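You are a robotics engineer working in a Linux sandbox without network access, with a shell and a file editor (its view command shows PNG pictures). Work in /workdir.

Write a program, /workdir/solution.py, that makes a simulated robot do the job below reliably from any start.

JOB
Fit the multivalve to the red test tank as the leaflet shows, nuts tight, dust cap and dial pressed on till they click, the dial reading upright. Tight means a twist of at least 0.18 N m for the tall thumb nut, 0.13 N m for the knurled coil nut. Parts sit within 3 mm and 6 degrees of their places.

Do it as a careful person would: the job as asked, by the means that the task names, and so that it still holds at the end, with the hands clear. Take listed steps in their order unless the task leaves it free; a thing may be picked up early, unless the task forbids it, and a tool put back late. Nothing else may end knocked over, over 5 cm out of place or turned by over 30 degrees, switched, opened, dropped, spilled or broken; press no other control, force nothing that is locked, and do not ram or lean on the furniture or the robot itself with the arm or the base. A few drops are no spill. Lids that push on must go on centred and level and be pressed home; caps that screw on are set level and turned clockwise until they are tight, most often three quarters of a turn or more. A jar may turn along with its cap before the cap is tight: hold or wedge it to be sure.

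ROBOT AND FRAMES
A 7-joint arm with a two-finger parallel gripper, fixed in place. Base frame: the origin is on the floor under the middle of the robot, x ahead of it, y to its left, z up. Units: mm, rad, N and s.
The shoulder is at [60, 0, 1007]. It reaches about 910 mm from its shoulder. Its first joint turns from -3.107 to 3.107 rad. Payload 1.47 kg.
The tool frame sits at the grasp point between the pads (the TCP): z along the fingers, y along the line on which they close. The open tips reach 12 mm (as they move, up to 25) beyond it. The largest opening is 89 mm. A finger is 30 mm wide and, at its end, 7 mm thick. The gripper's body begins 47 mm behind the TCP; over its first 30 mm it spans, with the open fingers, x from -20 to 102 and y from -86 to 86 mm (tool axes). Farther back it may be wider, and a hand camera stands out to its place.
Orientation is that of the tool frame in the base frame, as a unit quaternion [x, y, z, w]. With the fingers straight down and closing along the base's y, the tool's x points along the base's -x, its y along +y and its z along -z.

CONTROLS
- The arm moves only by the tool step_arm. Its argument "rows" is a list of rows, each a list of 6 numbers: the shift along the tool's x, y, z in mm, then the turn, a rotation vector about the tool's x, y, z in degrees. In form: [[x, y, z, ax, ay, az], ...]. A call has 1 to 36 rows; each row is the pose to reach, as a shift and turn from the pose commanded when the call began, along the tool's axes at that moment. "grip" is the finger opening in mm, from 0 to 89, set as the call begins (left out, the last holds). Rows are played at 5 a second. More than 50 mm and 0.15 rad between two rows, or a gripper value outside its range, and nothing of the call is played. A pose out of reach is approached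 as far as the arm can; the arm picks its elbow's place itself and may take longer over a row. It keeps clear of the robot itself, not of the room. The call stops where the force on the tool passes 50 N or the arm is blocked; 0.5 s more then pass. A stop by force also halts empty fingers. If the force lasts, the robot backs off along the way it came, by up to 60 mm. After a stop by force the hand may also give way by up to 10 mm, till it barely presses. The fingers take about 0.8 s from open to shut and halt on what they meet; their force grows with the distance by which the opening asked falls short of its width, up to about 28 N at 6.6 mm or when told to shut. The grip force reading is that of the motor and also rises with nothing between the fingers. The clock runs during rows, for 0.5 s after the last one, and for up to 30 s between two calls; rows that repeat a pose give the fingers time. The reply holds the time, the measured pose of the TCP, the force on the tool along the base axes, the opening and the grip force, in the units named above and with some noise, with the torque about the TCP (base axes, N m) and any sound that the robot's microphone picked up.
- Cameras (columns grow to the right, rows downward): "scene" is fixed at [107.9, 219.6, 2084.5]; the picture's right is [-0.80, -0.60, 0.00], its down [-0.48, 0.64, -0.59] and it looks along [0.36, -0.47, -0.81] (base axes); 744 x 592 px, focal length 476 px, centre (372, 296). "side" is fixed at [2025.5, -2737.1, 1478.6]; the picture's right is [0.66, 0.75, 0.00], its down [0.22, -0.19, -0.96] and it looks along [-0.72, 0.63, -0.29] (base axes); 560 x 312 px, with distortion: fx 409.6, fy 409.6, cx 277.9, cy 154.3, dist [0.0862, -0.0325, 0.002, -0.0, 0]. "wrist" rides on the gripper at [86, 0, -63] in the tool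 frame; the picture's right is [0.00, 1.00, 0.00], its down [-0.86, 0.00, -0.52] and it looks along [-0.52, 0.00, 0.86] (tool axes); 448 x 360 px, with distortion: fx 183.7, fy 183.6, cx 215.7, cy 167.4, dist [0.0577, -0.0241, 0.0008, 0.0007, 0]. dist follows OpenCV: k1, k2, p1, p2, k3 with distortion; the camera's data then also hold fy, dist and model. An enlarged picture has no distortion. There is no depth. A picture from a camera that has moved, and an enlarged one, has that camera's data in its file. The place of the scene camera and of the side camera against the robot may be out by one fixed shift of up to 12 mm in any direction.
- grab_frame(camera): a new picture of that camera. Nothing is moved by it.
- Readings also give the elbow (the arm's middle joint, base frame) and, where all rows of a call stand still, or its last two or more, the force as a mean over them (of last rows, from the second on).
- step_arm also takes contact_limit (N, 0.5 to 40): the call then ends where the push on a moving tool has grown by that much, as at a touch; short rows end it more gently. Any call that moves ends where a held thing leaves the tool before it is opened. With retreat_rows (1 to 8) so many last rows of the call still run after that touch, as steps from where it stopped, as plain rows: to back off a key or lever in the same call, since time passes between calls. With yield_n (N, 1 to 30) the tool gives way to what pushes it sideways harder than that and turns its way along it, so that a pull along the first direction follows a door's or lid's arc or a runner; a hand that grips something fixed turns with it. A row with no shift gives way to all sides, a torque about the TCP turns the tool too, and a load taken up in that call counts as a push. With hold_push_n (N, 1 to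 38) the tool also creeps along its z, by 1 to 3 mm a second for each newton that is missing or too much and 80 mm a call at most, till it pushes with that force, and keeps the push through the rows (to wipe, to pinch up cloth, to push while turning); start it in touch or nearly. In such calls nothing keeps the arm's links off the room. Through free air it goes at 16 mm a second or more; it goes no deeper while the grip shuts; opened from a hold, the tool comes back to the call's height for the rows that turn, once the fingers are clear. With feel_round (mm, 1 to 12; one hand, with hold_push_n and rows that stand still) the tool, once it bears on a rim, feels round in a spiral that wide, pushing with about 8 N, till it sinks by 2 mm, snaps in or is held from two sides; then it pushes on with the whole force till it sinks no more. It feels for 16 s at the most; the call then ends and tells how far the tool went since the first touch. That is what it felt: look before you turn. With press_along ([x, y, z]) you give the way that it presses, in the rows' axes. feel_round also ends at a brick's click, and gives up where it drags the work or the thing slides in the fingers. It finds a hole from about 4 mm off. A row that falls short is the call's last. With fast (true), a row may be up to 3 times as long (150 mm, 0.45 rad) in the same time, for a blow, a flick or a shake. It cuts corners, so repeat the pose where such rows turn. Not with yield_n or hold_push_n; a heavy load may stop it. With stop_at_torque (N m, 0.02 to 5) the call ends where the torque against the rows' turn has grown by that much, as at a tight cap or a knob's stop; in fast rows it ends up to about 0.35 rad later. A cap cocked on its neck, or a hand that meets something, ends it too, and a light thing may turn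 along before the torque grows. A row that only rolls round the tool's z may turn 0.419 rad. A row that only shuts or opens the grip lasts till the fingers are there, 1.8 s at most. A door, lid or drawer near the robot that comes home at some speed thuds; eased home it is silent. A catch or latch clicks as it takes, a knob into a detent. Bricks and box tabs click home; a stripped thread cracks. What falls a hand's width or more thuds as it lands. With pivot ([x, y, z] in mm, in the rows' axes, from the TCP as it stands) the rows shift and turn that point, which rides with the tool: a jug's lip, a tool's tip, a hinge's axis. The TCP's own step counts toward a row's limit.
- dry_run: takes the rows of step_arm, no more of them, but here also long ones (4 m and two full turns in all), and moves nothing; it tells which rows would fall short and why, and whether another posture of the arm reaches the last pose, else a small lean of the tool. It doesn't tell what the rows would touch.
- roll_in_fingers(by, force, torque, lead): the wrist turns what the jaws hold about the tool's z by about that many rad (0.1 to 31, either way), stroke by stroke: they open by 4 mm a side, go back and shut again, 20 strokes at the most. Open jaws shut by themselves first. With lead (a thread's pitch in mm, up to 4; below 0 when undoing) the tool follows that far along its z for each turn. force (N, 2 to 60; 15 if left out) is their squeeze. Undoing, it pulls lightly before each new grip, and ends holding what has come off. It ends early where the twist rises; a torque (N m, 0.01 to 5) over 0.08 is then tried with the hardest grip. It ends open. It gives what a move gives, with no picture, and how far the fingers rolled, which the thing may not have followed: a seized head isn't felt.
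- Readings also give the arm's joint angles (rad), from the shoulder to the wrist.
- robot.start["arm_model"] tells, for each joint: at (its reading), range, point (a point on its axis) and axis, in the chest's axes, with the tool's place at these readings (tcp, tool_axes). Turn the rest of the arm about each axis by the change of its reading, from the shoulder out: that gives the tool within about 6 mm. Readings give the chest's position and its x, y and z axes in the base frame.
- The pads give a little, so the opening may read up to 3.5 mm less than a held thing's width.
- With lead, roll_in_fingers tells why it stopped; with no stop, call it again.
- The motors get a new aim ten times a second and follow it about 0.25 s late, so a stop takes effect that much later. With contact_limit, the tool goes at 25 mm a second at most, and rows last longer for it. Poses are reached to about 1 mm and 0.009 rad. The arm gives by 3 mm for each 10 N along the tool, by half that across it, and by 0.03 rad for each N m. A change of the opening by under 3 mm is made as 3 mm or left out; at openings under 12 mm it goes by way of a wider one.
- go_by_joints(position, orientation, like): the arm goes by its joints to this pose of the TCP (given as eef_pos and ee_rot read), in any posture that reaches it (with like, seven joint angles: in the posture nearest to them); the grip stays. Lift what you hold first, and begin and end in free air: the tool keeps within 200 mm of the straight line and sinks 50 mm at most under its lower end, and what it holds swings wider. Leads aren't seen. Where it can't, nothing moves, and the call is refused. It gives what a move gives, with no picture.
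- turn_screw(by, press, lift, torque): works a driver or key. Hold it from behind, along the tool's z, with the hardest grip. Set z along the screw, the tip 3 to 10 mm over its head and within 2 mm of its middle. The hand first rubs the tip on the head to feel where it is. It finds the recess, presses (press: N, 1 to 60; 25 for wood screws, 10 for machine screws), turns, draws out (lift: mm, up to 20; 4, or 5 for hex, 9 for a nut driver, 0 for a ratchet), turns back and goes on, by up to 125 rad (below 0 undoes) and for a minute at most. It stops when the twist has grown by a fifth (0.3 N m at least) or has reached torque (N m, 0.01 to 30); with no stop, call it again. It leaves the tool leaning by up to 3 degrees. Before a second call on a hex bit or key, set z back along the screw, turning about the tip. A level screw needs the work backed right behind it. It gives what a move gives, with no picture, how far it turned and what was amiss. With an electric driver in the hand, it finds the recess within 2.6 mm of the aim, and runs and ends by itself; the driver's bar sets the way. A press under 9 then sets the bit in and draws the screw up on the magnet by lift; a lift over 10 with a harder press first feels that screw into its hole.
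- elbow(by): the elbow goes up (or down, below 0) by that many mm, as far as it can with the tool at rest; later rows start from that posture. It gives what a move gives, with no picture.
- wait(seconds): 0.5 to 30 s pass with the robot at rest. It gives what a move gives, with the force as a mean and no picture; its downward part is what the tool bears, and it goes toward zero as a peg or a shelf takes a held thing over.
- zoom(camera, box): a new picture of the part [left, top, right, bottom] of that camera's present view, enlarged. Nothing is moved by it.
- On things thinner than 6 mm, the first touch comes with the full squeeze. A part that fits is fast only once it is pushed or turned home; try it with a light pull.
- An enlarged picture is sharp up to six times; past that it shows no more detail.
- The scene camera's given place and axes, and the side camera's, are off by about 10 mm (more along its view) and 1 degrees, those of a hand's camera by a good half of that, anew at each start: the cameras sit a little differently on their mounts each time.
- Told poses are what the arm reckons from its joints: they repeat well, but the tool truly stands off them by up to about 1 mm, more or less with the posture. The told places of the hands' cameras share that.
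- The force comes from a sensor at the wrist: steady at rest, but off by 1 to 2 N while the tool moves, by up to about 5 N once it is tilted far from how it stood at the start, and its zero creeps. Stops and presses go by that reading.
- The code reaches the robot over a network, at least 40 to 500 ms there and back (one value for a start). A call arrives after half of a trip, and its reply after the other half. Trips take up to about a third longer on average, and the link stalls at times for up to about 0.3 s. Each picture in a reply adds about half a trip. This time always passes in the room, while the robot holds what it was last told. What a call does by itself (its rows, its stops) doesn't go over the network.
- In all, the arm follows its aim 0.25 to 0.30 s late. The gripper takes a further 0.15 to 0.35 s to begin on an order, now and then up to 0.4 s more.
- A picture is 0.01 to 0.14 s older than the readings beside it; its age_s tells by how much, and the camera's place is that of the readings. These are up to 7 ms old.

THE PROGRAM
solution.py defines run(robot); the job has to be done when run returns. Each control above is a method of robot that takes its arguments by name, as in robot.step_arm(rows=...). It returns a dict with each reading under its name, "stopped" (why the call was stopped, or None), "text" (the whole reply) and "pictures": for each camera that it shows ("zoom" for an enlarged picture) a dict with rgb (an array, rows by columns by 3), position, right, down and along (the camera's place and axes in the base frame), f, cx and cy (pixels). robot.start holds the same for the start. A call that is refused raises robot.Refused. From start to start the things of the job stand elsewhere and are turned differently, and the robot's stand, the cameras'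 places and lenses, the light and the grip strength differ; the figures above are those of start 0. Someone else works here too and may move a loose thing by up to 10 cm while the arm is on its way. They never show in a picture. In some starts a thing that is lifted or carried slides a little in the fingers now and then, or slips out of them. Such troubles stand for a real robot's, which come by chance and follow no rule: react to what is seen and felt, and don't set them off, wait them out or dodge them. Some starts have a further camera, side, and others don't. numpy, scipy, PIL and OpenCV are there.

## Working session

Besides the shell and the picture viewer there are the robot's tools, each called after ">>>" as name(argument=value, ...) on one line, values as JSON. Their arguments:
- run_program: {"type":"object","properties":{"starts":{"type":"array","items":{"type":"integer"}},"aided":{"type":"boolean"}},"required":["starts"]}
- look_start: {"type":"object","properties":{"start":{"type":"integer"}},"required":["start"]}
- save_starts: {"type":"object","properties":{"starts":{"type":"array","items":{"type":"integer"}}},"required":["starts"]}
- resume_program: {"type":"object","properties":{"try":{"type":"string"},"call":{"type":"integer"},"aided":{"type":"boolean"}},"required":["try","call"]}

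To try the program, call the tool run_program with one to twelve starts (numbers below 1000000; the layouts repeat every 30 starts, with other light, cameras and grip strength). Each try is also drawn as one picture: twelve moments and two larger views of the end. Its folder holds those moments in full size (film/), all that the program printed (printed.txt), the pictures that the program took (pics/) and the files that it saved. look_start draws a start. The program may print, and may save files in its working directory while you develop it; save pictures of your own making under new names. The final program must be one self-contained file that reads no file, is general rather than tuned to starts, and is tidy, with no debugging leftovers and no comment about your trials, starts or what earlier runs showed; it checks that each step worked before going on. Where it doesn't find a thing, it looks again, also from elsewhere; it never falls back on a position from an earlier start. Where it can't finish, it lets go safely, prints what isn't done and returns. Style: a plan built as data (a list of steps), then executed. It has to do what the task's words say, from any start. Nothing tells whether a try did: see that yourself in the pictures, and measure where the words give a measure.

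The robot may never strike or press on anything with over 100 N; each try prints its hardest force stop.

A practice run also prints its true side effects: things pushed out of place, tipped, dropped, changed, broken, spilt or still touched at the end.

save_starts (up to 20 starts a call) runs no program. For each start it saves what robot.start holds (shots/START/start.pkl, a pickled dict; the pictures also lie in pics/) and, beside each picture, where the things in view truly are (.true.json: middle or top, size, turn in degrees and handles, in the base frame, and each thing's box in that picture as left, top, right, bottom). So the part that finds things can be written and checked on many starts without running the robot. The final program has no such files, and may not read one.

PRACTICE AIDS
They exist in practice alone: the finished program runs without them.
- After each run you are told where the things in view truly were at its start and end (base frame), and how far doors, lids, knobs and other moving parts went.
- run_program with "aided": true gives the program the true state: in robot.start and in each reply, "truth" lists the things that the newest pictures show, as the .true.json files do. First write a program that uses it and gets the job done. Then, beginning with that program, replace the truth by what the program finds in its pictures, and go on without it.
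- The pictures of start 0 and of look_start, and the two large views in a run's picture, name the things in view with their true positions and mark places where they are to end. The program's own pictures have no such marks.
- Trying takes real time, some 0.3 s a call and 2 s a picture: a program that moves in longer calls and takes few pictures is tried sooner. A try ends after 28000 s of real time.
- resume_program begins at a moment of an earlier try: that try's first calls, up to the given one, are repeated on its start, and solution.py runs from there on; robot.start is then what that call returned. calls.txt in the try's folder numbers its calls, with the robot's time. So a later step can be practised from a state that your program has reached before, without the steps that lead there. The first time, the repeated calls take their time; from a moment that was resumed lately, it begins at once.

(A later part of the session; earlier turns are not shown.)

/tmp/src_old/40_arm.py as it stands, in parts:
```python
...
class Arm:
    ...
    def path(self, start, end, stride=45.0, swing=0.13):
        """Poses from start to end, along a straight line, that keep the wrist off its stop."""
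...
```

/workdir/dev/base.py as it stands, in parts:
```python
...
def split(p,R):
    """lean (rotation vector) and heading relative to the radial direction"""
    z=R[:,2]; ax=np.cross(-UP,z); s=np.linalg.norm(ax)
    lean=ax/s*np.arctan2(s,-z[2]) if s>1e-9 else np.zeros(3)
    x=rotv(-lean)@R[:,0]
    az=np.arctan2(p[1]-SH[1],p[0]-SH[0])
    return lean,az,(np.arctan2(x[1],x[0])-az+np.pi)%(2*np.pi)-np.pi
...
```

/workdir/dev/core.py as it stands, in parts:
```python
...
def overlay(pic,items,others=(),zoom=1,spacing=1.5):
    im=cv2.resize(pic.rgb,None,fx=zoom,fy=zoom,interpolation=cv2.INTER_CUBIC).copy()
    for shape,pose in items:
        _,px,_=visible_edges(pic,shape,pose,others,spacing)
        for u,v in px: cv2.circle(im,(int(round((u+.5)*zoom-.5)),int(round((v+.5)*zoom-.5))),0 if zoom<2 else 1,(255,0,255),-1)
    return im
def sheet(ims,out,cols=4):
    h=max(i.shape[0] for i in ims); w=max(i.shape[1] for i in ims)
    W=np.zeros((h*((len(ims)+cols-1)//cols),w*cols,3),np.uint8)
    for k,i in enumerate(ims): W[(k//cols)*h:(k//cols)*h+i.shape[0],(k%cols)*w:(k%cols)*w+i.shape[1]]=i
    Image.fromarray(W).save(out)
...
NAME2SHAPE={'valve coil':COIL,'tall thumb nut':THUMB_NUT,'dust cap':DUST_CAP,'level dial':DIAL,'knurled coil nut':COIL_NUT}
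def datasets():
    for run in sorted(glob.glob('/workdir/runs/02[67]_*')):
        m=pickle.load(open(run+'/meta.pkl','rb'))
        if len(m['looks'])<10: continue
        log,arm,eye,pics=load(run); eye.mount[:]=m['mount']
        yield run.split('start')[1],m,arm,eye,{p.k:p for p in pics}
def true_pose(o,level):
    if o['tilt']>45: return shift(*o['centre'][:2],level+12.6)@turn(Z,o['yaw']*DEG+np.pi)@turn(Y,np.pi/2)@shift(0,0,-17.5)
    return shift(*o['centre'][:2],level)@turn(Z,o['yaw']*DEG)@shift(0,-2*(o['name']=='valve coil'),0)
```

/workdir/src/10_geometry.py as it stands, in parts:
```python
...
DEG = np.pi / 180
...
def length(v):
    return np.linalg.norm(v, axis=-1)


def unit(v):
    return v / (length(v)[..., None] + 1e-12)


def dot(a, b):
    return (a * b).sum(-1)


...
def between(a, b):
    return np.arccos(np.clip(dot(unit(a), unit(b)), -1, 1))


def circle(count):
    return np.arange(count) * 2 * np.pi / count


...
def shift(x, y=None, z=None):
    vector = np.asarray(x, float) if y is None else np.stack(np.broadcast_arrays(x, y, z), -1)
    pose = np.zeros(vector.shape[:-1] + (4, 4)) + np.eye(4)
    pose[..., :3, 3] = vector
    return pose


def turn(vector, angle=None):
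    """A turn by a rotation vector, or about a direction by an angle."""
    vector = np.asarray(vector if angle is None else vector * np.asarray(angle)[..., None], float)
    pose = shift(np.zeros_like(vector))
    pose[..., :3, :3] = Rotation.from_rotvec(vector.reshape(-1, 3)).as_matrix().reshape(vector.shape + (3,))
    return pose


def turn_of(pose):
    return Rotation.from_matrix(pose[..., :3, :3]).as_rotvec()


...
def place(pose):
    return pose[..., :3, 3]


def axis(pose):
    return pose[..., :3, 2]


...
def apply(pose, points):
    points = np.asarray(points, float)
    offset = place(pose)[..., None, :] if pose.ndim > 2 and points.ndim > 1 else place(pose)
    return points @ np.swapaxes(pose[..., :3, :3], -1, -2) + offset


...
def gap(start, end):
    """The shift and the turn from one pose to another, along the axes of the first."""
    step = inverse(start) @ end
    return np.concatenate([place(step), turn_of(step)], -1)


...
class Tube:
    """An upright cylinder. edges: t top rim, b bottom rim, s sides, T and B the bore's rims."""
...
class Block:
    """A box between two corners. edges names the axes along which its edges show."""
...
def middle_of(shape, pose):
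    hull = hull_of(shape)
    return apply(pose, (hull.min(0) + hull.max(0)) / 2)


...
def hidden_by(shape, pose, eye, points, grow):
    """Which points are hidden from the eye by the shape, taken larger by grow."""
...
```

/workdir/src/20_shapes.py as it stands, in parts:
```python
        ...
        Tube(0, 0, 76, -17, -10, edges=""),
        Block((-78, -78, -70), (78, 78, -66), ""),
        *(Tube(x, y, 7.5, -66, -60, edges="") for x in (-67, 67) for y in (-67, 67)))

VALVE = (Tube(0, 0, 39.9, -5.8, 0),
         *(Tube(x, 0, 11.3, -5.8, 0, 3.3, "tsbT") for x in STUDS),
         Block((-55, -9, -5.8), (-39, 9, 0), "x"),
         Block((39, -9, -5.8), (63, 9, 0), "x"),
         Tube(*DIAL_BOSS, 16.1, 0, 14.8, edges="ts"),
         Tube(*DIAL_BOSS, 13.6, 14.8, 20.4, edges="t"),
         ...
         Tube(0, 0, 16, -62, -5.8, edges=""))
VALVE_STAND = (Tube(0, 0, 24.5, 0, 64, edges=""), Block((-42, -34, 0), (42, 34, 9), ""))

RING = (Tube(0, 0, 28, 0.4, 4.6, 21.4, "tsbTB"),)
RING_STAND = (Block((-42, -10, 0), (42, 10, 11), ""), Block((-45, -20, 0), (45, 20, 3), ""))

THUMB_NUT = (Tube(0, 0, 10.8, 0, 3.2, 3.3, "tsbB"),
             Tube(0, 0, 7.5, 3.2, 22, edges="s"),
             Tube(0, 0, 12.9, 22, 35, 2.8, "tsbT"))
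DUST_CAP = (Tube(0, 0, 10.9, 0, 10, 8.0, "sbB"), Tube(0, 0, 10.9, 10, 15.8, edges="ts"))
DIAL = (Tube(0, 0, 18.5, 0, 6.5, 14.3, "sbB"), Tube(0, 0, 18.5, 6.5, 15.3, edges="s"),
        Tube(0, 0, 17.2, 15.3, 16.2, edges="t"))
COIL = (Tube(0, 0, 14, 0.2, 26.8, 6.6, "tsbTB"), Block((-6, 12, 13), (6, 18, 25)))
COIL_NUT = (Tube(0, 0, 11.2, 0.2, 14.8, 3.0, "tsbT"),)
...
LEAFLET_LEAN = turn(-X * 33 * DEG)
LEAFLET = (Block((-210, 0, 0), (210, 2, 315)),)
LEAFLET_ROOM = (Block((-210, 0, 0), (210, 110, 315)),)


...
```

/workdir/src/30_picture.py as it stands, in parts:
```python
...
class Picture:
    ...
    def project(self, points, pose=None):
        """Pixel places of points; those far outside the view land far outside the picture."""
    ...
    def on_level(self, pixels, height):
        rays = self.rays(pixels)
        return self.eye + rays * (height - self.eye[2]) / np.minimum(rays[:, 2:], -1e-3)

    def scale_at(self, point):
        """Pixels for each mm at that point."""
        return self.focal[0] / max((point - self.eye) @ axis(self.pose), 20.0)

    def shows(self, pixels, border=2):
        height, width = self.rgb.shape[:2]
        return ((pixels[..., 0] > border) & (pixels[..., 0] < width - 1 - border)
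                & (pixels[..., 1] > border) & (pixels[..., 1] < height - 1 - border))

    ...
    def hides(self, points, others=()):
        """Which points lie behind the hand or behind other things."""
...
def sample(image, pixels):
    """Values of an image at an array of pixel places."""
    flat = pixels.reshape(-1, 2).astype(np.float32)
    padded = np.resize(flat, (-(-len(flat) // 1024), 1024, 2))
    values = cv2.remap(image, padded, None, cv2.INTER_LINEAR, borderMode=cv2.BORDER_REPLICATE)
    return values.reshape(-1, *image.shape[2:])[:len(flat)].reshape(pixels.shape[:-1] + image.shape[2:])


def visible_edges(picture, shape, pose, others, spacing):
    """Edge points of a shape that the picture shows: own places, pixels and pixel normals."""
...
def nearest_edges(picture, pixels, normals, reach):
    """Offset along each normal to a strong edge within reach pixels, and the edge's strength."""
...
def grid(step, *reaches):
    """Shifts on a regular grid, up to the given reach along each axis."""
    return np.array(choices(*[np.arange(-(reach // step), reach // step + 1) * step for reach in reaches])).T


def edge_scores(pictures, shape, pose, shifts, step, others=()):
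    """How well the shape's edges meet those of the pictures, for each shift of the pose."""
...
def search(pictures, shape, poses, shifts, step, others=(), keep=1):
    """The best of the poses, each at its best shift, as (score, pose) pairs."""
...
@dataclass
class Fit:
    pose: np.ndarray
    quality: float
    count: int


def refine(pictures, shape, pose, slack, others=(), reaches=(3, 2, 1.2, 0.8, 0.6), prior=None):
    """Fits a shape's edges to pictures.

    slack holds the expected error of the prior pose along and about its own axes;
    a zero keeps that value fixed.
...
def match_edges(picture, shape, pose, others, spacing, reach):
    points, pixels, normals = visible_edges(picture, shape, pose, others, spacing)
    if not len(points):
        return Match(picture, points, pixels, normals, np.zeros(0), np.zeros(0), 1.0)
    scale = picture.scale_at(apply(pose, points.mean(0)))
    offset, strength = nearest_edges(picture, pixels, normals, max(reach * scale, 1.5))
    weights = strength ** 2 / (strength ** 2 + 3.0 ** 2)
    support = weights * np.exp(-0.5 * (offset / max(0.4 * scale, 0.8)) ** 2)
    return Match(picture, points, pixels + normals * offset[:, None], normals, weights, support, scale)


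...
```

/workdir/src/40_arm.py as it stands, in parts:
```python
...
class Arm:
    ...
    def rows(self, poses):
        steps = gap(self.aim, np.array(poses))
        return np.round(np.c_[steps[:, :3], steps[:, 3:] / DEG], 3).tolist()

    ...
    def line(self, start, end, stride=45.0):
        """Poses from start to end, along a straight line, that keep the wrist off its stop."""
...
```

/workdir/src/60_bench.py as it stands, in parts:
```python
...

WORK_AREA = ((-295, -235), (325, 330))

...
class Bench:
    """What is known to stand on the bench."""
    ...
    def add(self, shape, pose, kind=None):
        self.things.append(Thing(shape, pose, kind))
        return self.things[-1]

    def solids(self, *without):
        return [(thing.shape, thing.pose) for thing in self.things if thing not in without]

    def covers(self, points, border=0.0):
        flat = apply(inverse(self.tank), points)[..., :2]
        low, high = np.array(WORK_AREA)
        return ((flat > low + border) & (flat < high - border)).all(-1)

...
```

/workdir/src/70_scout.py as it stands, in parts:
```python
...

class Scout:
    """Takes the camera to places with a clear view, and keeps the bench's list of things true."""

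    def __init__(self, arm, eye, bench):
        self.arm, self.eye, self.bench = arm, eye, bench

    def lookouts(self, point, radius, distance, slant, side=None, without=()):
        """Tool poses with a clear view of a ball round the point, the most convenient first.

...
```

View /tmp/a.png

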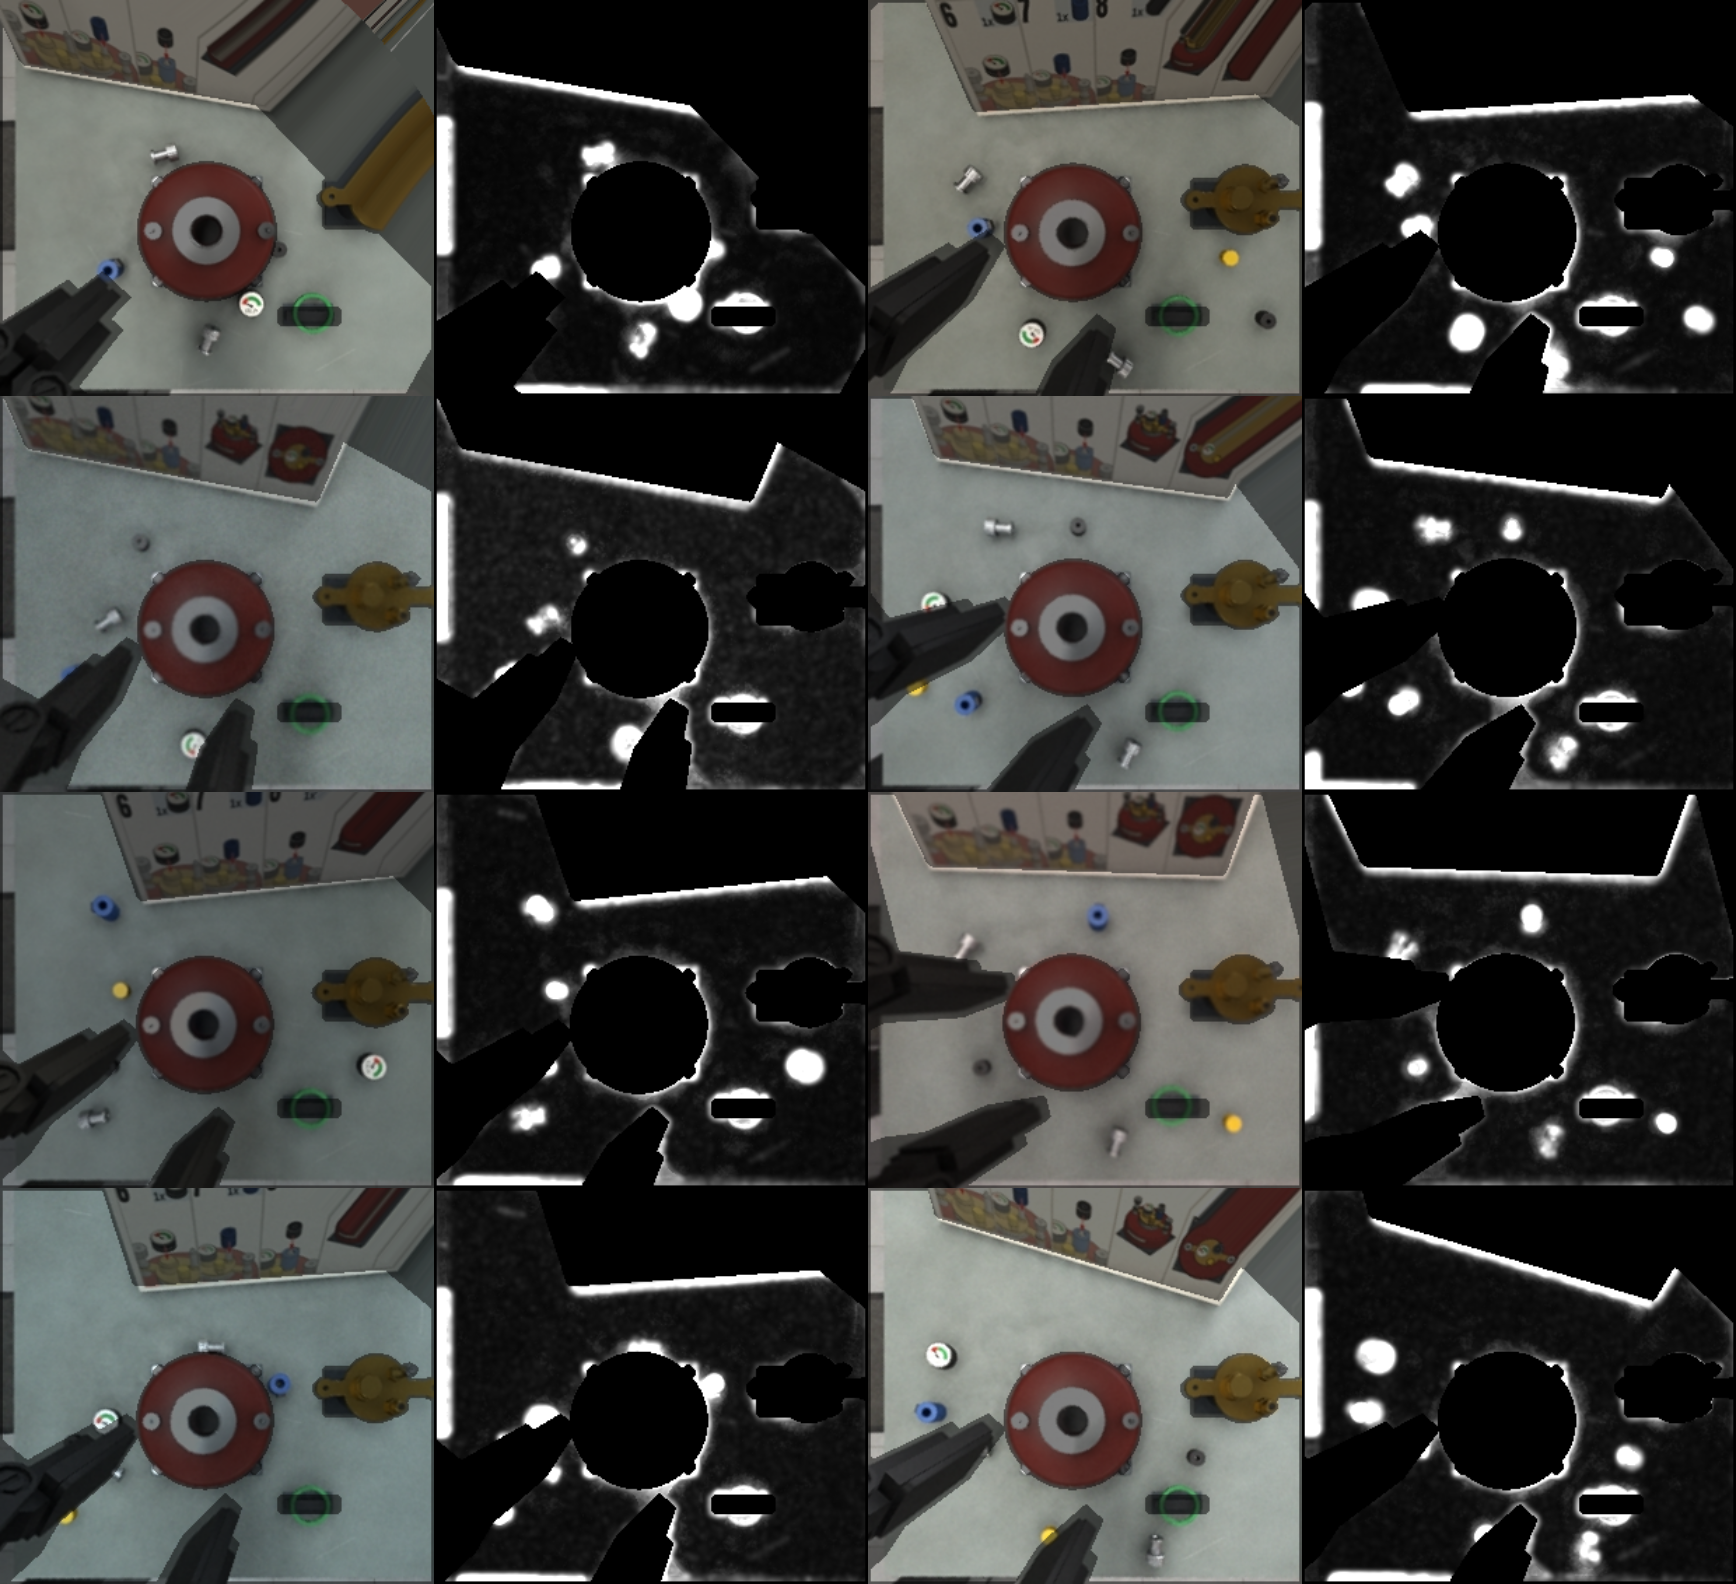

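```bash
cd /workdir && cat > /tmp/v.py <<'E'
import sys; sys.path.insert(0,'/workdir/dev')
from core import *
ims=[]
for s,m,arm,eye,P in datasets():
    tank=m['tank']; level=place(tank)[2]-70
    if s=='9':
        l=[l for l in m['looks'] if l[0]=='top' and l[2]['name']=='level dial'][0]
        ims.append(overlay(P[l[1]],[((Block((-78,-78,-70),(78,78,-66)),Tube(67,67,7.5,-66,-60),Tube(0,0,85,-66,-17)),tank)],zoom=1.3))
        l=[l for l in m['looks'] if l[0]=='ring far'][0]
        ims.append(overlay(P[l[1]],[((Block((-33,-7,3),(33,7,11)),Block((-38,-13,0),(38,13,3))),tank@shift(145,-120,-70))],zoom=1.3))
    if s in('1','10'):
        l=[l for l in m['looks'] if l[0]=='valve far'][0]
        ims.append(overlay(P[l[1]],[((Block((-42,-34,0),(42,34,9)),),tank@shift(210,40,-70)),(VALVE,tank@shift(210,40,0))],zoom=1.3))
    if s in('7','1'):
        for l in m['looks']:
            if l[0]=='top' and l[2]['name'] in('valve coil','level dial'):
                sh=NAME2SHAPE[l[2]['name']]; pose=true_pose(l[2],level); pics=[P[l[1]]]
                best=search(pics,sh,[pose],grid(1,5,5,0),1)[0]
                f=refine(pics,sh,best[1],(3,3,.3,0,0,0),reaches=(1.5,1,.8,.6))
                # rectified, in the part's own frame
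                y,x=np.mgrid[25:-25:-.11,-25:25:.11]; h=25 if sh is COIL else 16.2
                im=sample(pics[0].rgb,pics[0].project(apply(f.pose,np.stack([x,y,0*x+h],-1)))).copy()
                for v in range(-20,21,5): cv2.line(im,(int((v+25)/.11),0),(int((v+25)/.11),8),(255,0,255)); cv2.line(im,(0,int((v+25)/.11)),(8,int((v+25)/.11)),(255,0,255))
                ims.append(im)
sheet(ims,'/tmp/a.png',4)
E
python3 /tmp/v.py
```

```text
(no output)
```

View /tmp/a.png

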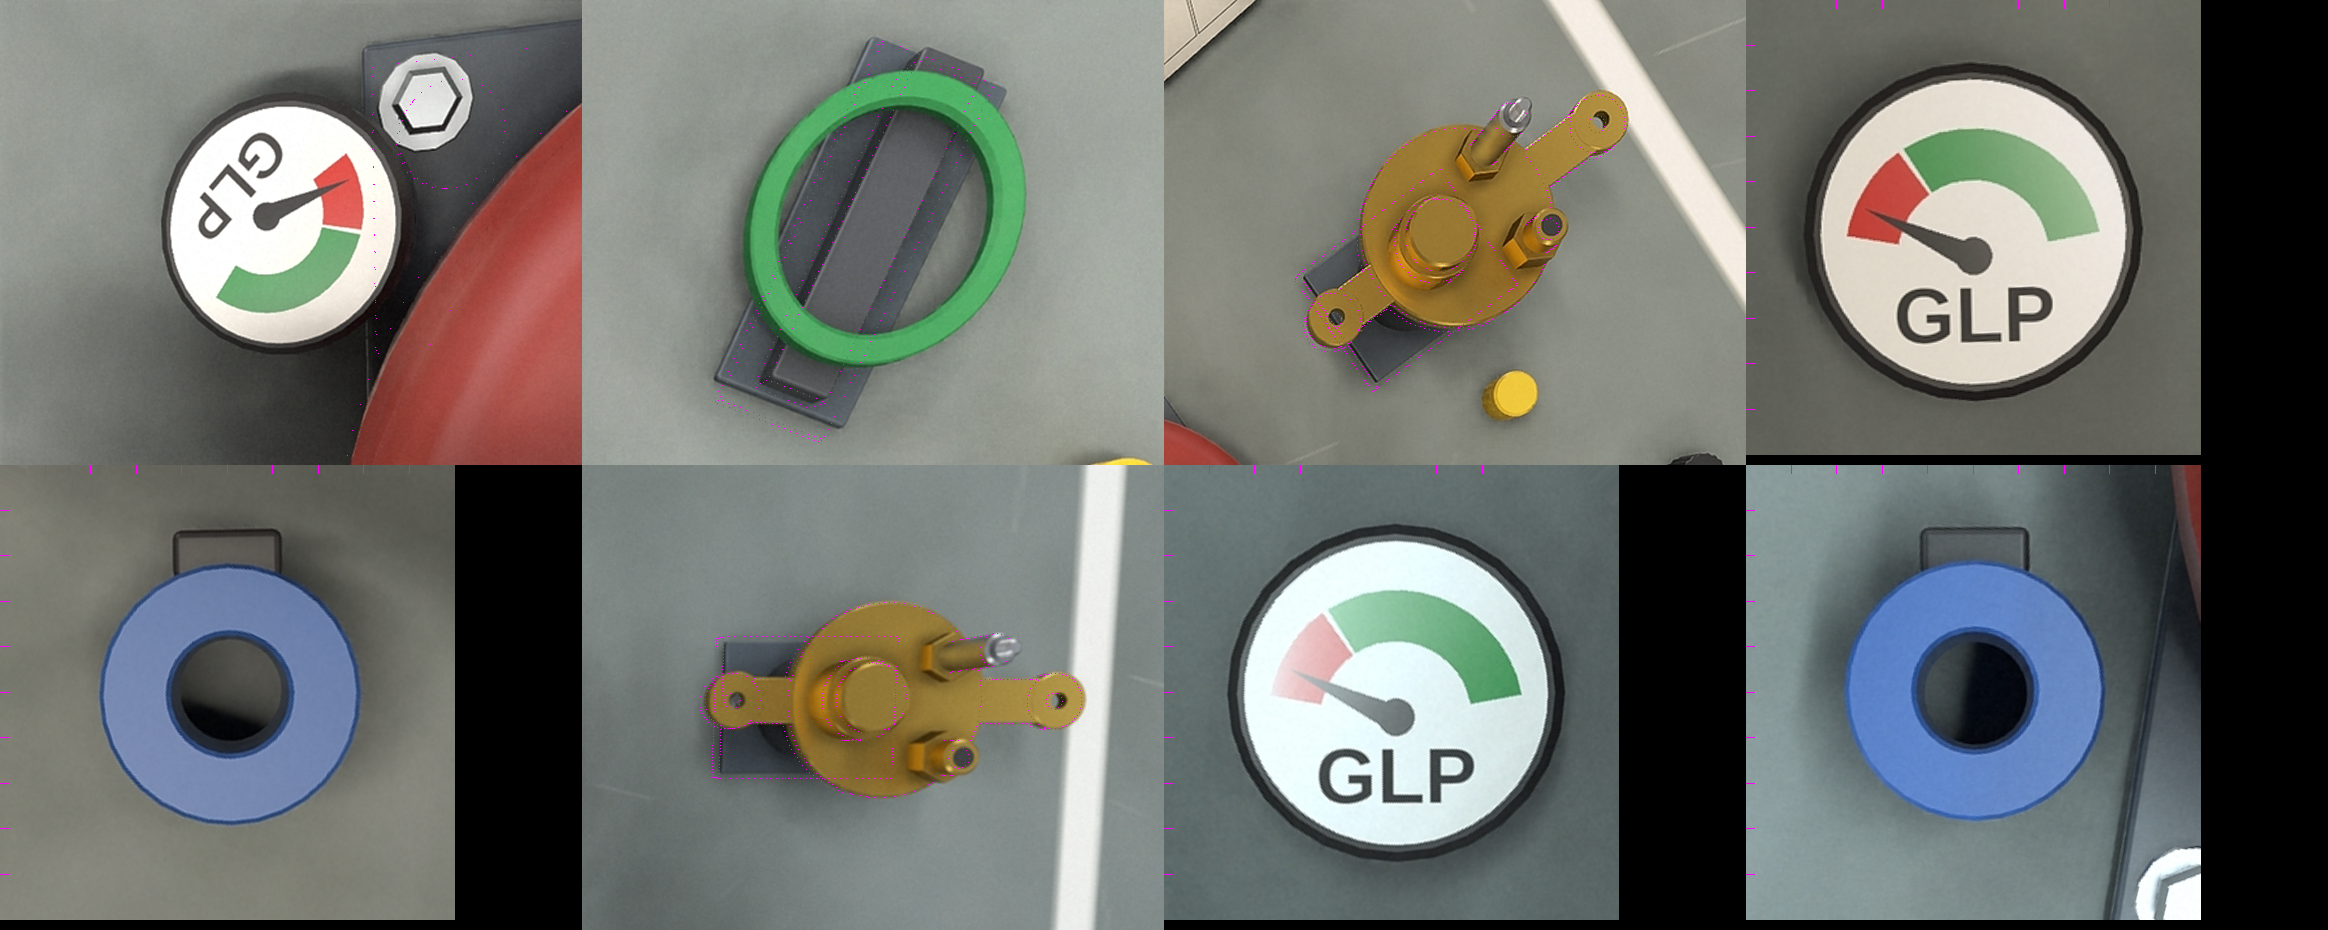

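```bash
cd /workdir && python3 - <<'E'
p='src/20_shapes.py'; s=open(p).read()
s=s.replace('Block((-78, -78, -70), (78, 78, -66), "")','Block((-81, -81, -70), (81, 81, -66), "")')
s=s.replace('Tube(x, y, 7.5, -66, -60, edges="") for x in (-67, 67) for y in (-67, 67)','Tube(x, y, 7.5, -66, -60, edges="") for x in (-71, 71) for y in (-71, 71)')
s=s.replace('Block((-42, -34, 0), (42, 34, 9), "")','Block((-41, -33, 0), (41, 33, 9), "")')
s=s.replace('RING_STAND = (Block((-42, -10, 0), (42, 10, 11), ""), Block((-45, -20, 0), (45, 20, 3), ""))','RING_STAND = (Block((-33, -7, 4), (33, 7, 11)), Block((-35, -14, 0), (35, 14, 4)))')
s=s.replace('''THUMB_NUT = (Tube(0, 0, 10.8, 0, 3.2, 3.3, "tsbB"),
             Tube(0, 0, 7.5, 3.2, 22, edges="s"),
             Tube(0, 0, 12.9, 22, 35, 2.8, "tsbT"))''','''THUMB_NUT = (Tube(0, 0, 10.9, 0.2, 3.0, 3.2, "tsbB"),
             Tube(0, 0, 7.1, 3.0, 22.2, edges="sb"),
             Tube(0, 0, 12.8, 22.2, 34.8, 3.0, "tsbT"))''')
s=s.replace('Tube(0, 0, 17.2, 15.3, 16.2, edges="t"))','Tube(0, 0, 16.8, 15.3, 16.2, edges="t"))')
s=s.replace('''LEAFLET = (Block((-210, 0, 0), (210, 2, 315)),)
LEAFLET_ROOM = (Block((-210, 0, 0), (210, 110, 315)),)
''','''LEAFLET = (Block((-218, -3, -8), (218, 110, 320)),)


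@dataclass(frozen=True, eq=False)
class Kind:
    """A kind of part: band holds the heights between which the fingers take it across its radius."""
    name: str
    shape: tuple
    radius: float
    band: tuple
    colour: str
    count: int = 1
    keyed: bool = False

    @property
    def height(self):
        return self.band[1]


SEAL = Kind("seal ring", RING, 28.0, (0.0, 5.0), "green")
BODY = Kind("multivalve", VALVE, 39.9, (-5.8, 0.0), "yellow", keyed=True)
NUT = Kind("thumb nut", THUMB_NUT, 12.6, (22.0, 35.0), "grey", count=2)
CAP = Kind("dust cap", DUST_CAP, 10.9, (0.0, 15.8), "yellow")
GAUGE = Kind("dial", DIAL, 18.5, (0.0, 16.2), "grey", keyed=True)
MAGNET = Kind("coil", COIL, 14.0, (0.0, 27.0), "blue", keyed=True)
KNOB = Kind("coil nut", COIL_NUT, 11.3, (0.0, 15.0), "grey")
SMALL_KINDS = (SEAL, NUT, CAP, GAUGE, MAGNET, KNOB)
''')
open(p,'w').write(s)
p='src/60_bench.py'; s=open(p).read()
s=s.replace("WORK_AREA = ((-295, -235), (325, 330))","WORK_AREA = ((-274, -224), (326, 330))")
open(p,'w').write(s)
p='src/30_picture.py'; s=open(p).read()
s=s.replace('''class Fit:
    pose: np.ndarray
    quality: float
    count: int
''','''class Fit:
    """A fitted pose, the mean support of its edges (0 to 1) and the count of edge points in view."""
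    pose: np.ndarray
    quality: float
    count: int

    @property
    def evidence(self):
        return (self.quality - 0.27) * self.count
''')
open(p,'w').write(s)
s=open('src/70_scout.py').read()
a=s.index('class Scout:')
open('src/75_scout.py','w').write(s[a:])
open('src/70_finding.py','w').write(s[:a]+'''class TopView:
    """A picture laid out on the bench's top, with each cell's colour against the bare top."""

    def __init__(self, picture, bench, points, solids, margin=2):
        self.picture, self.points = picture, points
        self.step = length(points[0, 1] - points[0, 0])
        pixels = picture.project(points)
        free = picture.shows(pixels, 3) & bench.covers(points, -4)
        free[free] = ~picture.hides(points[free], solids)
        self.free = ndimage.binary_erosion(free, iterations=margin, border_value=1)
        logs = np.log(sample(picture.smooth if self.step < 2 else picture.rgb.astype(np.float32), pixels) + 8)
        usual = np.median(logs[self.free], 0) if self.free.any() else np.zeros(3)
        logs = np.where(self.free[..., None], logs - usual, 0)
        bare = cv2.medianBlur(np.clip(logs * 80 + 128, 0, 255).astype(np.uint8), int(36 / self.step) * 2 + 1)
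        tint = logs - (bare - 128.0) / 80
        red, green, blue = tint.transpose(2, 0, 1)
        self.light = tint.mean(2)
        self.colours = {"yellow": (np.minimum(red, green) - blue > 0.45) & (red > green),
                        "blue": blue - red > 0.4, "green": green - np.maximum(red, blue) > 0.2}
        self.busy = np.sqrt(self.blurred((self.light - self.blurred(self.light, 3)) ** 2, 3))
        chroma = length(tint - self.light[..., None])
        self.odd = np.minimum(np.max([np.abs(self.light) / 0.5, chroma / 0.3, self.busy / 0.12], 0), 1) * self.free

    @classmethod
    def round(cls, picture, bench, point, solids):
        """The view of the patch on which a part at that point shows."""
        x, y = np.meshgrid(np.arange(-55.0, 56), np.arange(-55.0, 56))
        middle = picture.on_level(picture.project(point), bench.level)[0]
        return cls(picture, bench, middle + np.stack([x, y, 0 * x], -1), solids)

    def blurred(self, values, radius):
        return cv2.GaussianBlur(values.astype(np.float32), (0, 0), radius / self.step)

    def covered(self, shape, pose, grow=0.0):
        flat = self.points.reshape(-1, 3)
        return hidden_by(shape, pose, self.picture.eye, flat, grow).reshape(self.free.shape)

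    def spots(self):
        """Places where something small stands out from the bench, the clearest first."""
        strength = self.blurred(self.odd, 5) / (self.blurred(self.free, 5) * 0.7 + 0.3)
        found = []
        while strength.max() > 0.58 and len(found) < 14:
            point = self.points.reshape(-1, 3)[strength.argmax()]
            for _ in range(4):
                weights = self.odd ** 3 * (length(self.points - point) < 26) + 1e-9
                point = (self.points * weights[..., None]).sum((0, 1)) / weights.sum()
            strength[length(self.points - self.points.reshape(-1, 3)[strength.argmax()]) < 15] = 0
            strength[length(self.points - point) < 27] = 0
            found.append(point)
        return found

    def likeness(self, kind, pose):
        """How well the cells that a part would cover agree with its looks; about 1 at best."""
        inside = self.covered(kind.shape, pose, -0.5) & self.free
        beside = self.covered(kind.shape, pose, 7.0) & ~self.covered(kind.shape, pose, 2.5) & self.free
        if inside.sum() < 60:
            return -1.0
        share = {name: mask[inside].mean() for name, mask in self.colours.items()}
        light, apart = self.light[inside], self.odd[inside].mean() - self.odd[beside].sum() / (beside.sum() + 1)
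        if kind.colour != "grey":
            return apart + min(share[kind.colour], 0.6) - 0.3 - 2 * (share[kind.colour] < 0.25)
        if share["yellow"] + share["blue"] + share["green"] > 0.3:
            return -1.0
        if kind is GAUGE and axis(pose)[2] > 0.7:
            return apart + min(face_match(self.picture, pose), 0.7) * 2 - 1
        shine = np.percentile(light, 90) - np.median(light) + np.percentile(light, 95)
        return apart + np.clip(shine if kind is NUT else -shine, -0.3, 0.2)


def face_match(picture, poses):
    """For each pose of the dial, how well the picture agrees with the scale and letters on its face."""
    x, y = grid(0.8, 16, 16).T
    x, y = (values[np.hypot(x, y) < 15.5] for values in (x, y))
    scale = (np.abs(np.hypot(x, y + 3) - 11.2) < 2.85) & (np.abs(np.arctan2(x, y + 3)) < 80 * DEG)
    ink = scale + 0.5 * ((np.abs(x) < 8.5) & (np.abs(y + 9.3) < 3)) + 1.0 * (np.hypot(x, y + 3) < 2)
    points = apply(poses, np.c_[x, y, 0 * x + GAUGE.height])
    shown = ~picture.hides(points.reshape(-1, 3)).reshape(points.shape[:-1])
    dark = -sample(picture.smooth, picture.project(points)).min(-1)
    dark, ink = (values - (values * shown).sum(-1, keepdims=True) / (shown.sum(-1, keepdims=True) + 1e-9)
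                 for values in (dark, ink))
    return dot(unit(dark * shown), unit(ink * shown))


def upended(kind, pose):
    """The pose that fills the same room with the part's ends swapped."""
    return pose @ shift(0, 0, kind.height) @ turn(Y, np.pi)


def resting_poses(kind):
    """Lists of poses in which a part can rest with its middle over the origin, one for each attitude."""
    lying = shift(0, 0, kind.radius) @ turn(Z, circle(24)) @ turn(Y, np.pi / 2) @ shift(0, 0, -kind.height / 2)
    if kind is SEAL:
        return [[np.eye(4)], [shift(0, 0, RING_STAND[0].high[2])]]
    if kind in (MAGNET, KNOB):
        return [[np.eye(4)], lying[:12]]
    return [[np.eye(4)], [upended(kind, np.eye(4))], lying]


def resting_slack(pose):
    """The slack of a part on the bench: free along the top, tight in height and tilt."""
    up = np.abs(pose[2, :3])
    return np.r_[4 - 3.6 * up / up.max(), np.where(up[:2] > 0.5, 0.15, 0.02), 0]


def plug_fit(pictures, poses, solids):
    """The coil's pose, among turns of the given ones about their axes, with the plug best borne out."""
    def fit(pose):
        others = [*solids, (COIL[:1], pose)]
        support = np.concatenate([match_edges(picture, COIL[1:], pose, others, 1.0, 0.8).support
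                                  for picture in pictures])
        return Fit(pose, support.sum() / (len(support) + 1e-9), len(support))

    best = max((fit(pose @ turn(Z, spin)) for pose in poses for spin in circle(72)), key=lambda f: f.evidence)
    return max((fit(best.pose @ turn(Z, spin * DEG)) for spin in range(-4, 5)), key=lambda f: f.evidence)


def with_its_turn(picture, kind, pose, solids):
    """The pose of a keyed part with its turn about its own axis made out."""
    if kind is MAGNET:
        return plug_fit([picture], [pose, upended(kind, pose)], solids).pose
    if kind is GAUGE and axis(pose) @ unit(picture.eye - place(pose)) > 0.3:
        for spins in (circle(60), np.arange(-6, 6.1, 0.5) * DEG):
            poses = pose @ turn(Z, spins)
            pose = poses[face_match(picture, poses).argmax()]
    return pose


@dataclass
class Sighting:
    kind: Kind
    pose: np.ndarray
    score: float


def identify(picture, bench, point, solids, kinds=SMALL_KINDS):
    """What lies on the bench near the point and how, the likeliest reading first."""
    view = TopView.round(picture, bench, point, solids)
    near = length(view.points - view.points[55, 55]) < 45
    spots = [spot for spot in view.spots() if length(spot - view.points[55, 55]) < 32]
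    sightings = []
    for kind in kinds:
        if kind.colour == "grey":
            spot = min(spots, key=lambda spot: length(spot - view.points[55, 55]), default=None)
        else:
            cells = view.points[view.colours[kind.colour] & near]
            spot = cells.mean(0) if len(cells) > (300 if kind is SEAL else 120) else None
        if spot is None:
            continue
        shape = kind.shape[:1] if kind is MAGNET else kind.shape
        for poses in resting_poses(kind):
            middle = picture.on_level(picture.project(spot), bench.level + middle_of(shape, poses[0])[2])[0]
            poses = shift(middle[0], middle[1], bench.level) @ np.array(poses)
            tries = search([picture], shape, poses, grid(1.5, 9, 9, 0), 1.5, solids, keep=3)
            fit = max((refine([picture], shape, pose, resting_slack(pose), solids, (1.8, 1.2, 0.8, 0.6))
                       for _, pose in tries), key=lambda fit: fit.evidence)
            pose = with_its_turn(picture, kind, fit.pose, solids)
            score = view.likeness(kind, pose) + fit.quality + 0.4 * np.tanh(fit.evidence / 50)
            sightings.append(Sighting(kind, pose, score))
    return sorted(sightings, key=lambda sighting: -sighting.score)


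''')
E
rm src/70_scout.py; cat >> dev/core.py <<'E'
NAME2KIND={'valve coil':MAGNET,'tall thumb nut':NUT,'dust cap':CAP,'level dial':GAUGE,'knurled coil nut':KNOB,'seal ring':SEAL,'multivalve':BODY}
def bench_of(m,arm):
    tank=m['tank']; bench=Bench(arm,tank)
    bench.add(VALVE, tank @ shift(210, 40, 0)); bench.add(VALVE_STAND, tank @ shift(210, 40, -70)); bench.add(RING_STAND, tank @ shift(145, -120, -70)); bench.add(LEAFLET,m['leaflet'])
    return bench
E
cat > dev/t6.py <<'E'
import sys; sys.path.insert(0,'/workdir/dev')
from core import *
import time
bad=[]; rows={}
t0=time.time(); n=0
for s,m,arm,eye,P in datasets():
    bench=bench_of(m,arm)
    for l in m['looks']:
        if l[0] not in sys.argv[1].split(','): continue
        o=l[2]; kind=NAME2KIND[o['name']]; p=P[l[1]]; tp=true_pose(o,bench.level); c=np.array(o['centre'],float)
        now=[t for t in p.truth or [] if t['name']==o['name'] and length(np.array(t['centre'])-c)<3]
        hid=p.hides(c+np.array([[0,0,5],[8,0,5],[-8,0,5],[0,8,5],[0,-8,5]]),bench.solids()).mean()
        S=identify(p,bench,c+(3,-3,0),bench.solids()); n+=1
        if not now or hid>0.5: print(s,l[0],kind.name,'absent/hidden',hid,[(x.kind.name,round(x.score,2)) for x in S[:1]]); continue
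        b=S[0] if S else None
        err=gap(tp,b.pose) if b else None
        ok=b and b.kind is kind and length(middle_of(kind.shape,tp)-middle_of(kind.shape,b.pose))<3.5 and between(axis(tp),axis(b.pose))<.15 and (not kind.keyed or abs(err[5])<.1)
        if ok: rows.setdefault(kind.name,[]).append((b.score,b.score-(S[1].score if len(S)>1 else 0),length(middle_of(kind.shape,tp)-middle_of(kind.shape,b.pose)),abs(err[5])/DEG*kind.keyed))
        else:
            print(s,l[0],kind.name,'BAD hid',hid,[(x.kind.name,round(axis(x.pose)[2],1),round(x.score,2)) for x in S[:3]],err)
            bad.append(overlay(p,[(b.kind.shape,b.pose)] if b else []))
for k,v in rows.items(): v=np.array(v); print(k,len(v),'score min/med',v[:,0].min().round(2),np.median(v[:,0]).round(2),'margin',np.sort(v[:,1])[:3],'pos',v[:,2].max().round(1),'yaw',v[:,3].max().round(1))
print((time.time()-t0)/n)
if bad: sheet(bad[:16],'/tmp/a.png',4)
E
python3 dev/t6.py top > /tmp/o1 2>&1 & python3 dev/t6.py far > /tmp/o2 2>&1; wait; cat /tmp/o1 /tmp/o2 | cut -c1-200
```

```text
1 top coil BAD hid 0.0 [('coil', np.float64(-1.0), np.float64(2.09)), ('coil', np.float64(0.0), np.float64(1.37)), ('thumb nut', np.float64(1.0), np.float64(0.04))] [ 0.33 -0.7  26.97  0.   -3.14  0. 
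10 top thumb nut BAD hid 0.0 [('thumb nut', np.float64(0.0), np.float64(1.63)), ('thumb nut', np.float64(1.0), np.float64(1.09)), ('dial', np.float64(0.0), np.float64(0.94))] [-0.01  3.32  0.14 -0.03 
17 top thumb nut BAD hid 0.0 [('thumb nut', np.float64(-0.0), np.float64(1.45)), ('dial', np.float64(-0.0), np.float64(1.14)), ('thumb nut', np.float64(1.0), np.float64(1.1))] [-0.    3.62  1.04 -0.08
18 top thumb nut BAD hid 0.0 [('thumb nut', np.float64(-0.0), np.float64(1.5)), ('dial', np.float64(0.0), np.float64(1.24)), ('thumb nut', np.float64(-1.0), np.float64(1.0))] [-0.   -3.21  0.24  0.05 
8 top thumb nut BAD hid 0.0 [('thumb nut', np.float64(-0.0), np.float64(1.62)), ('dial', np.float64(-0.0), np.float64(1.26)), ('thumb nut', np.float64(-1.0), np.float64(1.18))] [ 0.   -3.16  0.22  0.0
8 top thumb nut BAD hid 0.0 [('thumb nut', np.float64(0.0), np.float64(1.59)), ('thumb nut', np.float64(-1.0), np.float64(1.11)), ('thumb nut', np.float64(1.0), np.float64(1.07))] [-0.02  3.34  1.25 -
thumb nut 15 score min/med 1.42 1.66 margin [0.22 0.35 0.46] pos 3.3 yaw 0.0
dust cap 10 score min/med 2.09 2.17 margin [0.45 0.46 0.46] pos 2.2 yaw 0.0
coil 9 score min/med 2.01 2.17 margin [0.71 0.72 0.74] pos 2.3 yaw 1.0
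coil nut 10 score min/med 1.7 1.77 margin [0.35 0.48 0.48] pos 2.0 yaw 0.0
dial 10 score min/med 1.65 1.97 margin [0.62 0.69 0.76] pos 3.0 yaw 1.5
0.7666011095046997
2 far dust cap absent/hidden 1.0 []
9 far dial BAD hid 0.0 [('dial', np.float64(1.0), np.float64(1.97)), ('thumb nut', np.float64(0.0), np.float64(1.13)), ('dial', np.float64(-1.0), np.float64(1.05))] [ 1.78 -3.35 -0.   -0.    0.    0.0
1 far thumb nut BAD hid 0.0 [('thumb nut', np.float64(0.0), np.float64(1.51)), ('thumb nut', np.float64(1.0), np.float64(1.08)), ('thumb nut', np.float64(-1.0), np.float64(1.06))] [ 0.01 -5.36 -2.94 -
1 far dial BAD hid 0.0 [('dial', np.float64(1.0), np.float64(2.03)), ('thumb nut', np.float64(-0.0), np.float64(1.06)), ('thumb nut', np.float64(-1.0), np.float64(0.81))] [-3.33  1.89 -0.05 -0.    0. 
1 far coil nut BAD hid 0.0 [('coil nut', np.float64(1.0), np.float64(1.82)), ('coil nut', np.float64(0.0), np.float64(1.34)), ('thumb nut', np.float64(-1.0), np.float64(1.28))] [-0.31 -4.39 -0.   -0. 
10 far coil BAD hid 0.2 [('coil', np.float64(-1.0), np.float64(2.07)), ('coil', np.float64(0.0), np.float64(1.26)), ('dial', np.float64(0.0), np.float64(-0.51))] [ 0.05  2.15 26.99 -2.88 -1.25 -0.01]
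17 far coil absent/hidden 0.8 [('coil', np.float64(2.1))]
17 far thumb nut absent/hidden 1.0 []
17 far dust cap absent/hidden 1.0 []
3 far coil BAD hid 0.0 [('coil', np.float64(1.0), np.float64(2.23)), ('coil', np.float64(-0.0), np.float64(1.54)), ('dial', np.float64(0.0), np.float64(-0.45))] [ 3.91  0.36 -0.02  0.   -0.01 -0.02]
3 far thumb nut absent/hidden 1.0 []
3 far dial BAD hid 0.0 [('dial', np.float64(1.0), np.float64(2.12)), ('thumb nut', np.float64(0.0), np.float64(0.97)), ('thumb nut', np.float64(1.0), np.float64(0.95))] [-2.83  2.43 -0.07  0.    0.   
3 far coil nut absent/hidden 0.8 [('thumb nut', np.float64(1.46))]
5 far thumb nut BAD hid 0.0 [('thumb nut', np.float64(-0.0), np.float64(1.79)), ('thumb nut', np.float64(-1.0), np.float64(1.0)), ('thumb nut', np.float64(1.0), np.float64(0.94))] [-0.02  3.86  1.42  
5 far dial absent/hidden 1.0 [('coil nut', np.float64(0.55))]
5 far coil nut BAD hid 0.0 [('coil nut', np.float64(1.0), np.float64(1.88)), ('thumb nut', np.float64(-1.0), np.float64(1.32)), ('thumb nut', np.float64(1.0), np.float64(1.2))] [-3.23  1.55 -0.01 -0. 
7 far thumb nut BAD hid 0.0 [('thumb nut', np.float64(0.0), np.float64(1.7)), ('thumb nut', np.float64(1.0), np.float64(1.27)), ('thumb nut', np.float64(-1.0), np.float64(1.05))] [ 0.01  2.88 -0.54 -0
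7 far thumb nut absent/hidden 0.8 [('thumb nut', np.float64(1.31))]
7 far coil nut absent/hidden 0.8 [('dial', np.float64(0.99))]
8 far thumb nut absent/hidden 1.0 [('thumb nut', np.float64(1.28))]
coil 7 score min/med 2.06 2.16 margin [0.55 0.71 0.71] pos 3.0 yaw 2.0
thumb nut 13 score min/med 1.48 1.66 margin [0.55 0.56 0.62] pos 3.4 yaw 0.0
dial 6 score min/med 2.02 2.11 margin [0.97 1.04 1.09] pos 3.1 yaw 1.0
coil nut 6 score min/med 1.73 1.85 margin [0.44 0.51 0.52] pos 3.1 yaw 0.0
dust cap 8 score min/med 1.81 1.94 margin [0.2  0.2  0.22] pos 3.0 yaw 0.0
0.7583528280258178
```

```bash
cd /workdir && cat > /tmp/v.py <<'E'
import sys; sys.path.insert(0,'/workdir/dev')
from core import *
import core
out=[]
for s,m,arm,eye,P in datasets():
    bench=bench_of(m,arm)
    for l in m['looks']:
        if l[0] not in('top','slant') or l[2]['name']!='tall thumb nut': continue
        o=l[2]; p=P[l[1]]; tp=true_pose(o,bench.level); c=np.array(o['centre'],float)
        if not [t for t in p.truth or [] if t['name']==o['name'] and length(np.array(t['centre'])-c)<3]: continue
        g=np.sqrt(p.smooth+8)*22; noise=np.median(length(g[:,2:]-g[:,:-2])/3.5)
        res=[]
        for dy in np.arange(-4.5,4.6,1.5):
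            [(_,q)]=search([p],THUMB_NUT,[tp@shift(0,dy,0)],apply(turn(turn_of(tp)),grid(.7,0,0,3)),.7)
            f=refine([p],THUMB_NUT,q,(0.4,1,3,.1,.02,0),(),(0.8,.6))
            pts,px,nr=visible_edges(p,THUMB_NUT,f.pose,(),1.0); off,st=nearest_edges(p,px,nr,0.6*p.scale_at(c))
            near=np.exp(-.5*(off/(.4*p.scale_at(c)))**2)
            res.append((gap(tp,f.pose)[1],*[(near*st**2/(st**2+k**2)).mean() for k in (3,2,1.3,3*noise,2*noise)]))
        res=np.array(res); out.append(res[res[:,1:].argmax(0),0])
        if np.ptp(out[-1])>1: print(s,l[0],round(noise,2),out[-1],res[:,1:].max(0))
out=np.array(out); print(np.sqrt((out**2).mean(0)),(np.abs(out)>2.4).sum(0),len(out))
E
python3 /tmp/v.py
```

```text
18 top 0.4 [-3.02  0.16  0.16  0.16  0.16] [0.58 0.65 0.7  0.71 0.74]
[1.06 0.95 0.94 0.94 0.94] [2 1 1 1 1] 39
```

```bash
cd /workdir && python3 - <<'E'
p='src/30_picture.py'; s=open(p).read()
s=s.replace("weights = strength ** 2 / (strength ** 2 + 3.0 ** 2)","weights = strength ** 2 / (strength ** 2 + 2.3 ** 2)")
s=s.replace('''@dataclass
class Match:''','''def locate(picture, shape, pose, shifts, slack, others=(), starts=5):
    """Fits a shape near a pose, starting anew from each of the most promising shifts."""
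    scores = edge_scores([picture], shape, pose, shifts, 0.75, others)
    fits = []
    while len(fits) < starts and scores.max() > 0:
        best = shifts[scores.argmax()]
        scores[length(shifts - best) < 1.4] = 0
        fits.append(refine([picture], shape, shift(best) @ pose, slack, others, (1.0, 0.7, 0.6)))
    return max(fits, key=lambda fit: fit.evidence, default=Fit(pose, 0.0, 0))


@dataclass
class Match:''')
open(p,'w').write(s)
p='src/70_finding.py'; s=open(p).read()
s=s.replace('''            pose = with_its_turn(picture, kind, fit.pose, solids)
''','''            if kind.colour == "grey" and fit.quality > 0.25:
                fit = locate(picture, shape, fit.pose, grid(0.75, 4.5, 4.5, 0), resting_slack(fit.pose), solids)
            pose = with_its_turn(picture, kind, fit.pose, solids)
''')
open(p,'w').write(s)
E
sed -i 's/round(axis(x.pose)\[2\],1),round(x.score,2)/int(round(axis(x.pose)[2])),round(float(x.score),2)/; s/(x.kind.name,round(x.score,2))/(x.kind.name,round(float(x.score),2))/' dev/t6.py
python3 dev/t6.py top > /tmp/o1 2>&1 & python3 dev/t6.py slant > /tmp/o2 2>&1; wait; cat /tmp/o1 /tmp/o2 | cut -c1-200
```

```text
1 top coil BAD hid 0.0 [('coil', -1, 2.11), ('coil', 0, 1.4), ('thumb nut', 1, 0.07)] [ 0.33 -0.7  26.97  0.   -3.14  0.  ]
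thumb nut 20 score min/med 1.7 1.88 margin [0.39 0.44 0.52] pos 2.1 yaw 0.0
dust cap 10 score min/med 2.09 2.18 margin [0.44 0.45 0.46] pos 2.2 yaw 0.0
coil 9 score min/med 2.04 2.19 margin [0.65 0.67 0.67] pos 2.3 yaw 1.0
coil nut 10 score min/med 1.72 1.81 margin [0.32 0.32 0.37] pos 2.0 yaw 0.0
dial 10 score min/med 1.65 1.97 margin [0.55 0.59 0.77] pos 3.0 yaw 1.5
1.1467646360397339
2 slant coil absent/hidden 0.0 []
10 slant coil BAD hid 0.0 [('coil', -1, 2.18), ('coil', 0, 1.57), ('coil nut', 0, -0.24)] [-0.78 -0.02 27.08  0.46  3.1   0.  ]
17 slant coil BAD hid 0.0 [('coil', -1, 2.23), ('coil', 0, 1.74), ('coil nut', 0, -0.21)] [ 1.06 -0.23 27.09  1.55  2.73  0.01]
3 slant thumb nut absent/hidden 0.0 []
7 slant coil BAD hid 0.0 [('coil', -1, 2.12), ('coil', 0, 1.54), ('dial', 0, -0.26)] [-1.3   1.06 27.06 -1.82  2.55  0.01]
thumb nut 19 score min/med 1.61 1.86 margin [0.41 0.55 0.61] pos 2.7 yaw 0.0
dust cap 10 score min/med 2.05 2.12 margin [0.19 0.2  0.21] pos 1.7 yaw 0.0
coil nut 10 score min/med 1.55 1.83 margin [0.27 0.28 0.28] pos 2.9 yaw 0.0
dial 10 score min/med 1.47 2.22 margin [0.28 0.88 0.88] pos 2.5 yaw 2.5
coil 6 score min/med 2.05 2.11 margin [0.48 0.5  0.51] pos 1.7 yaw 1.0
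1.2711427728335063
```

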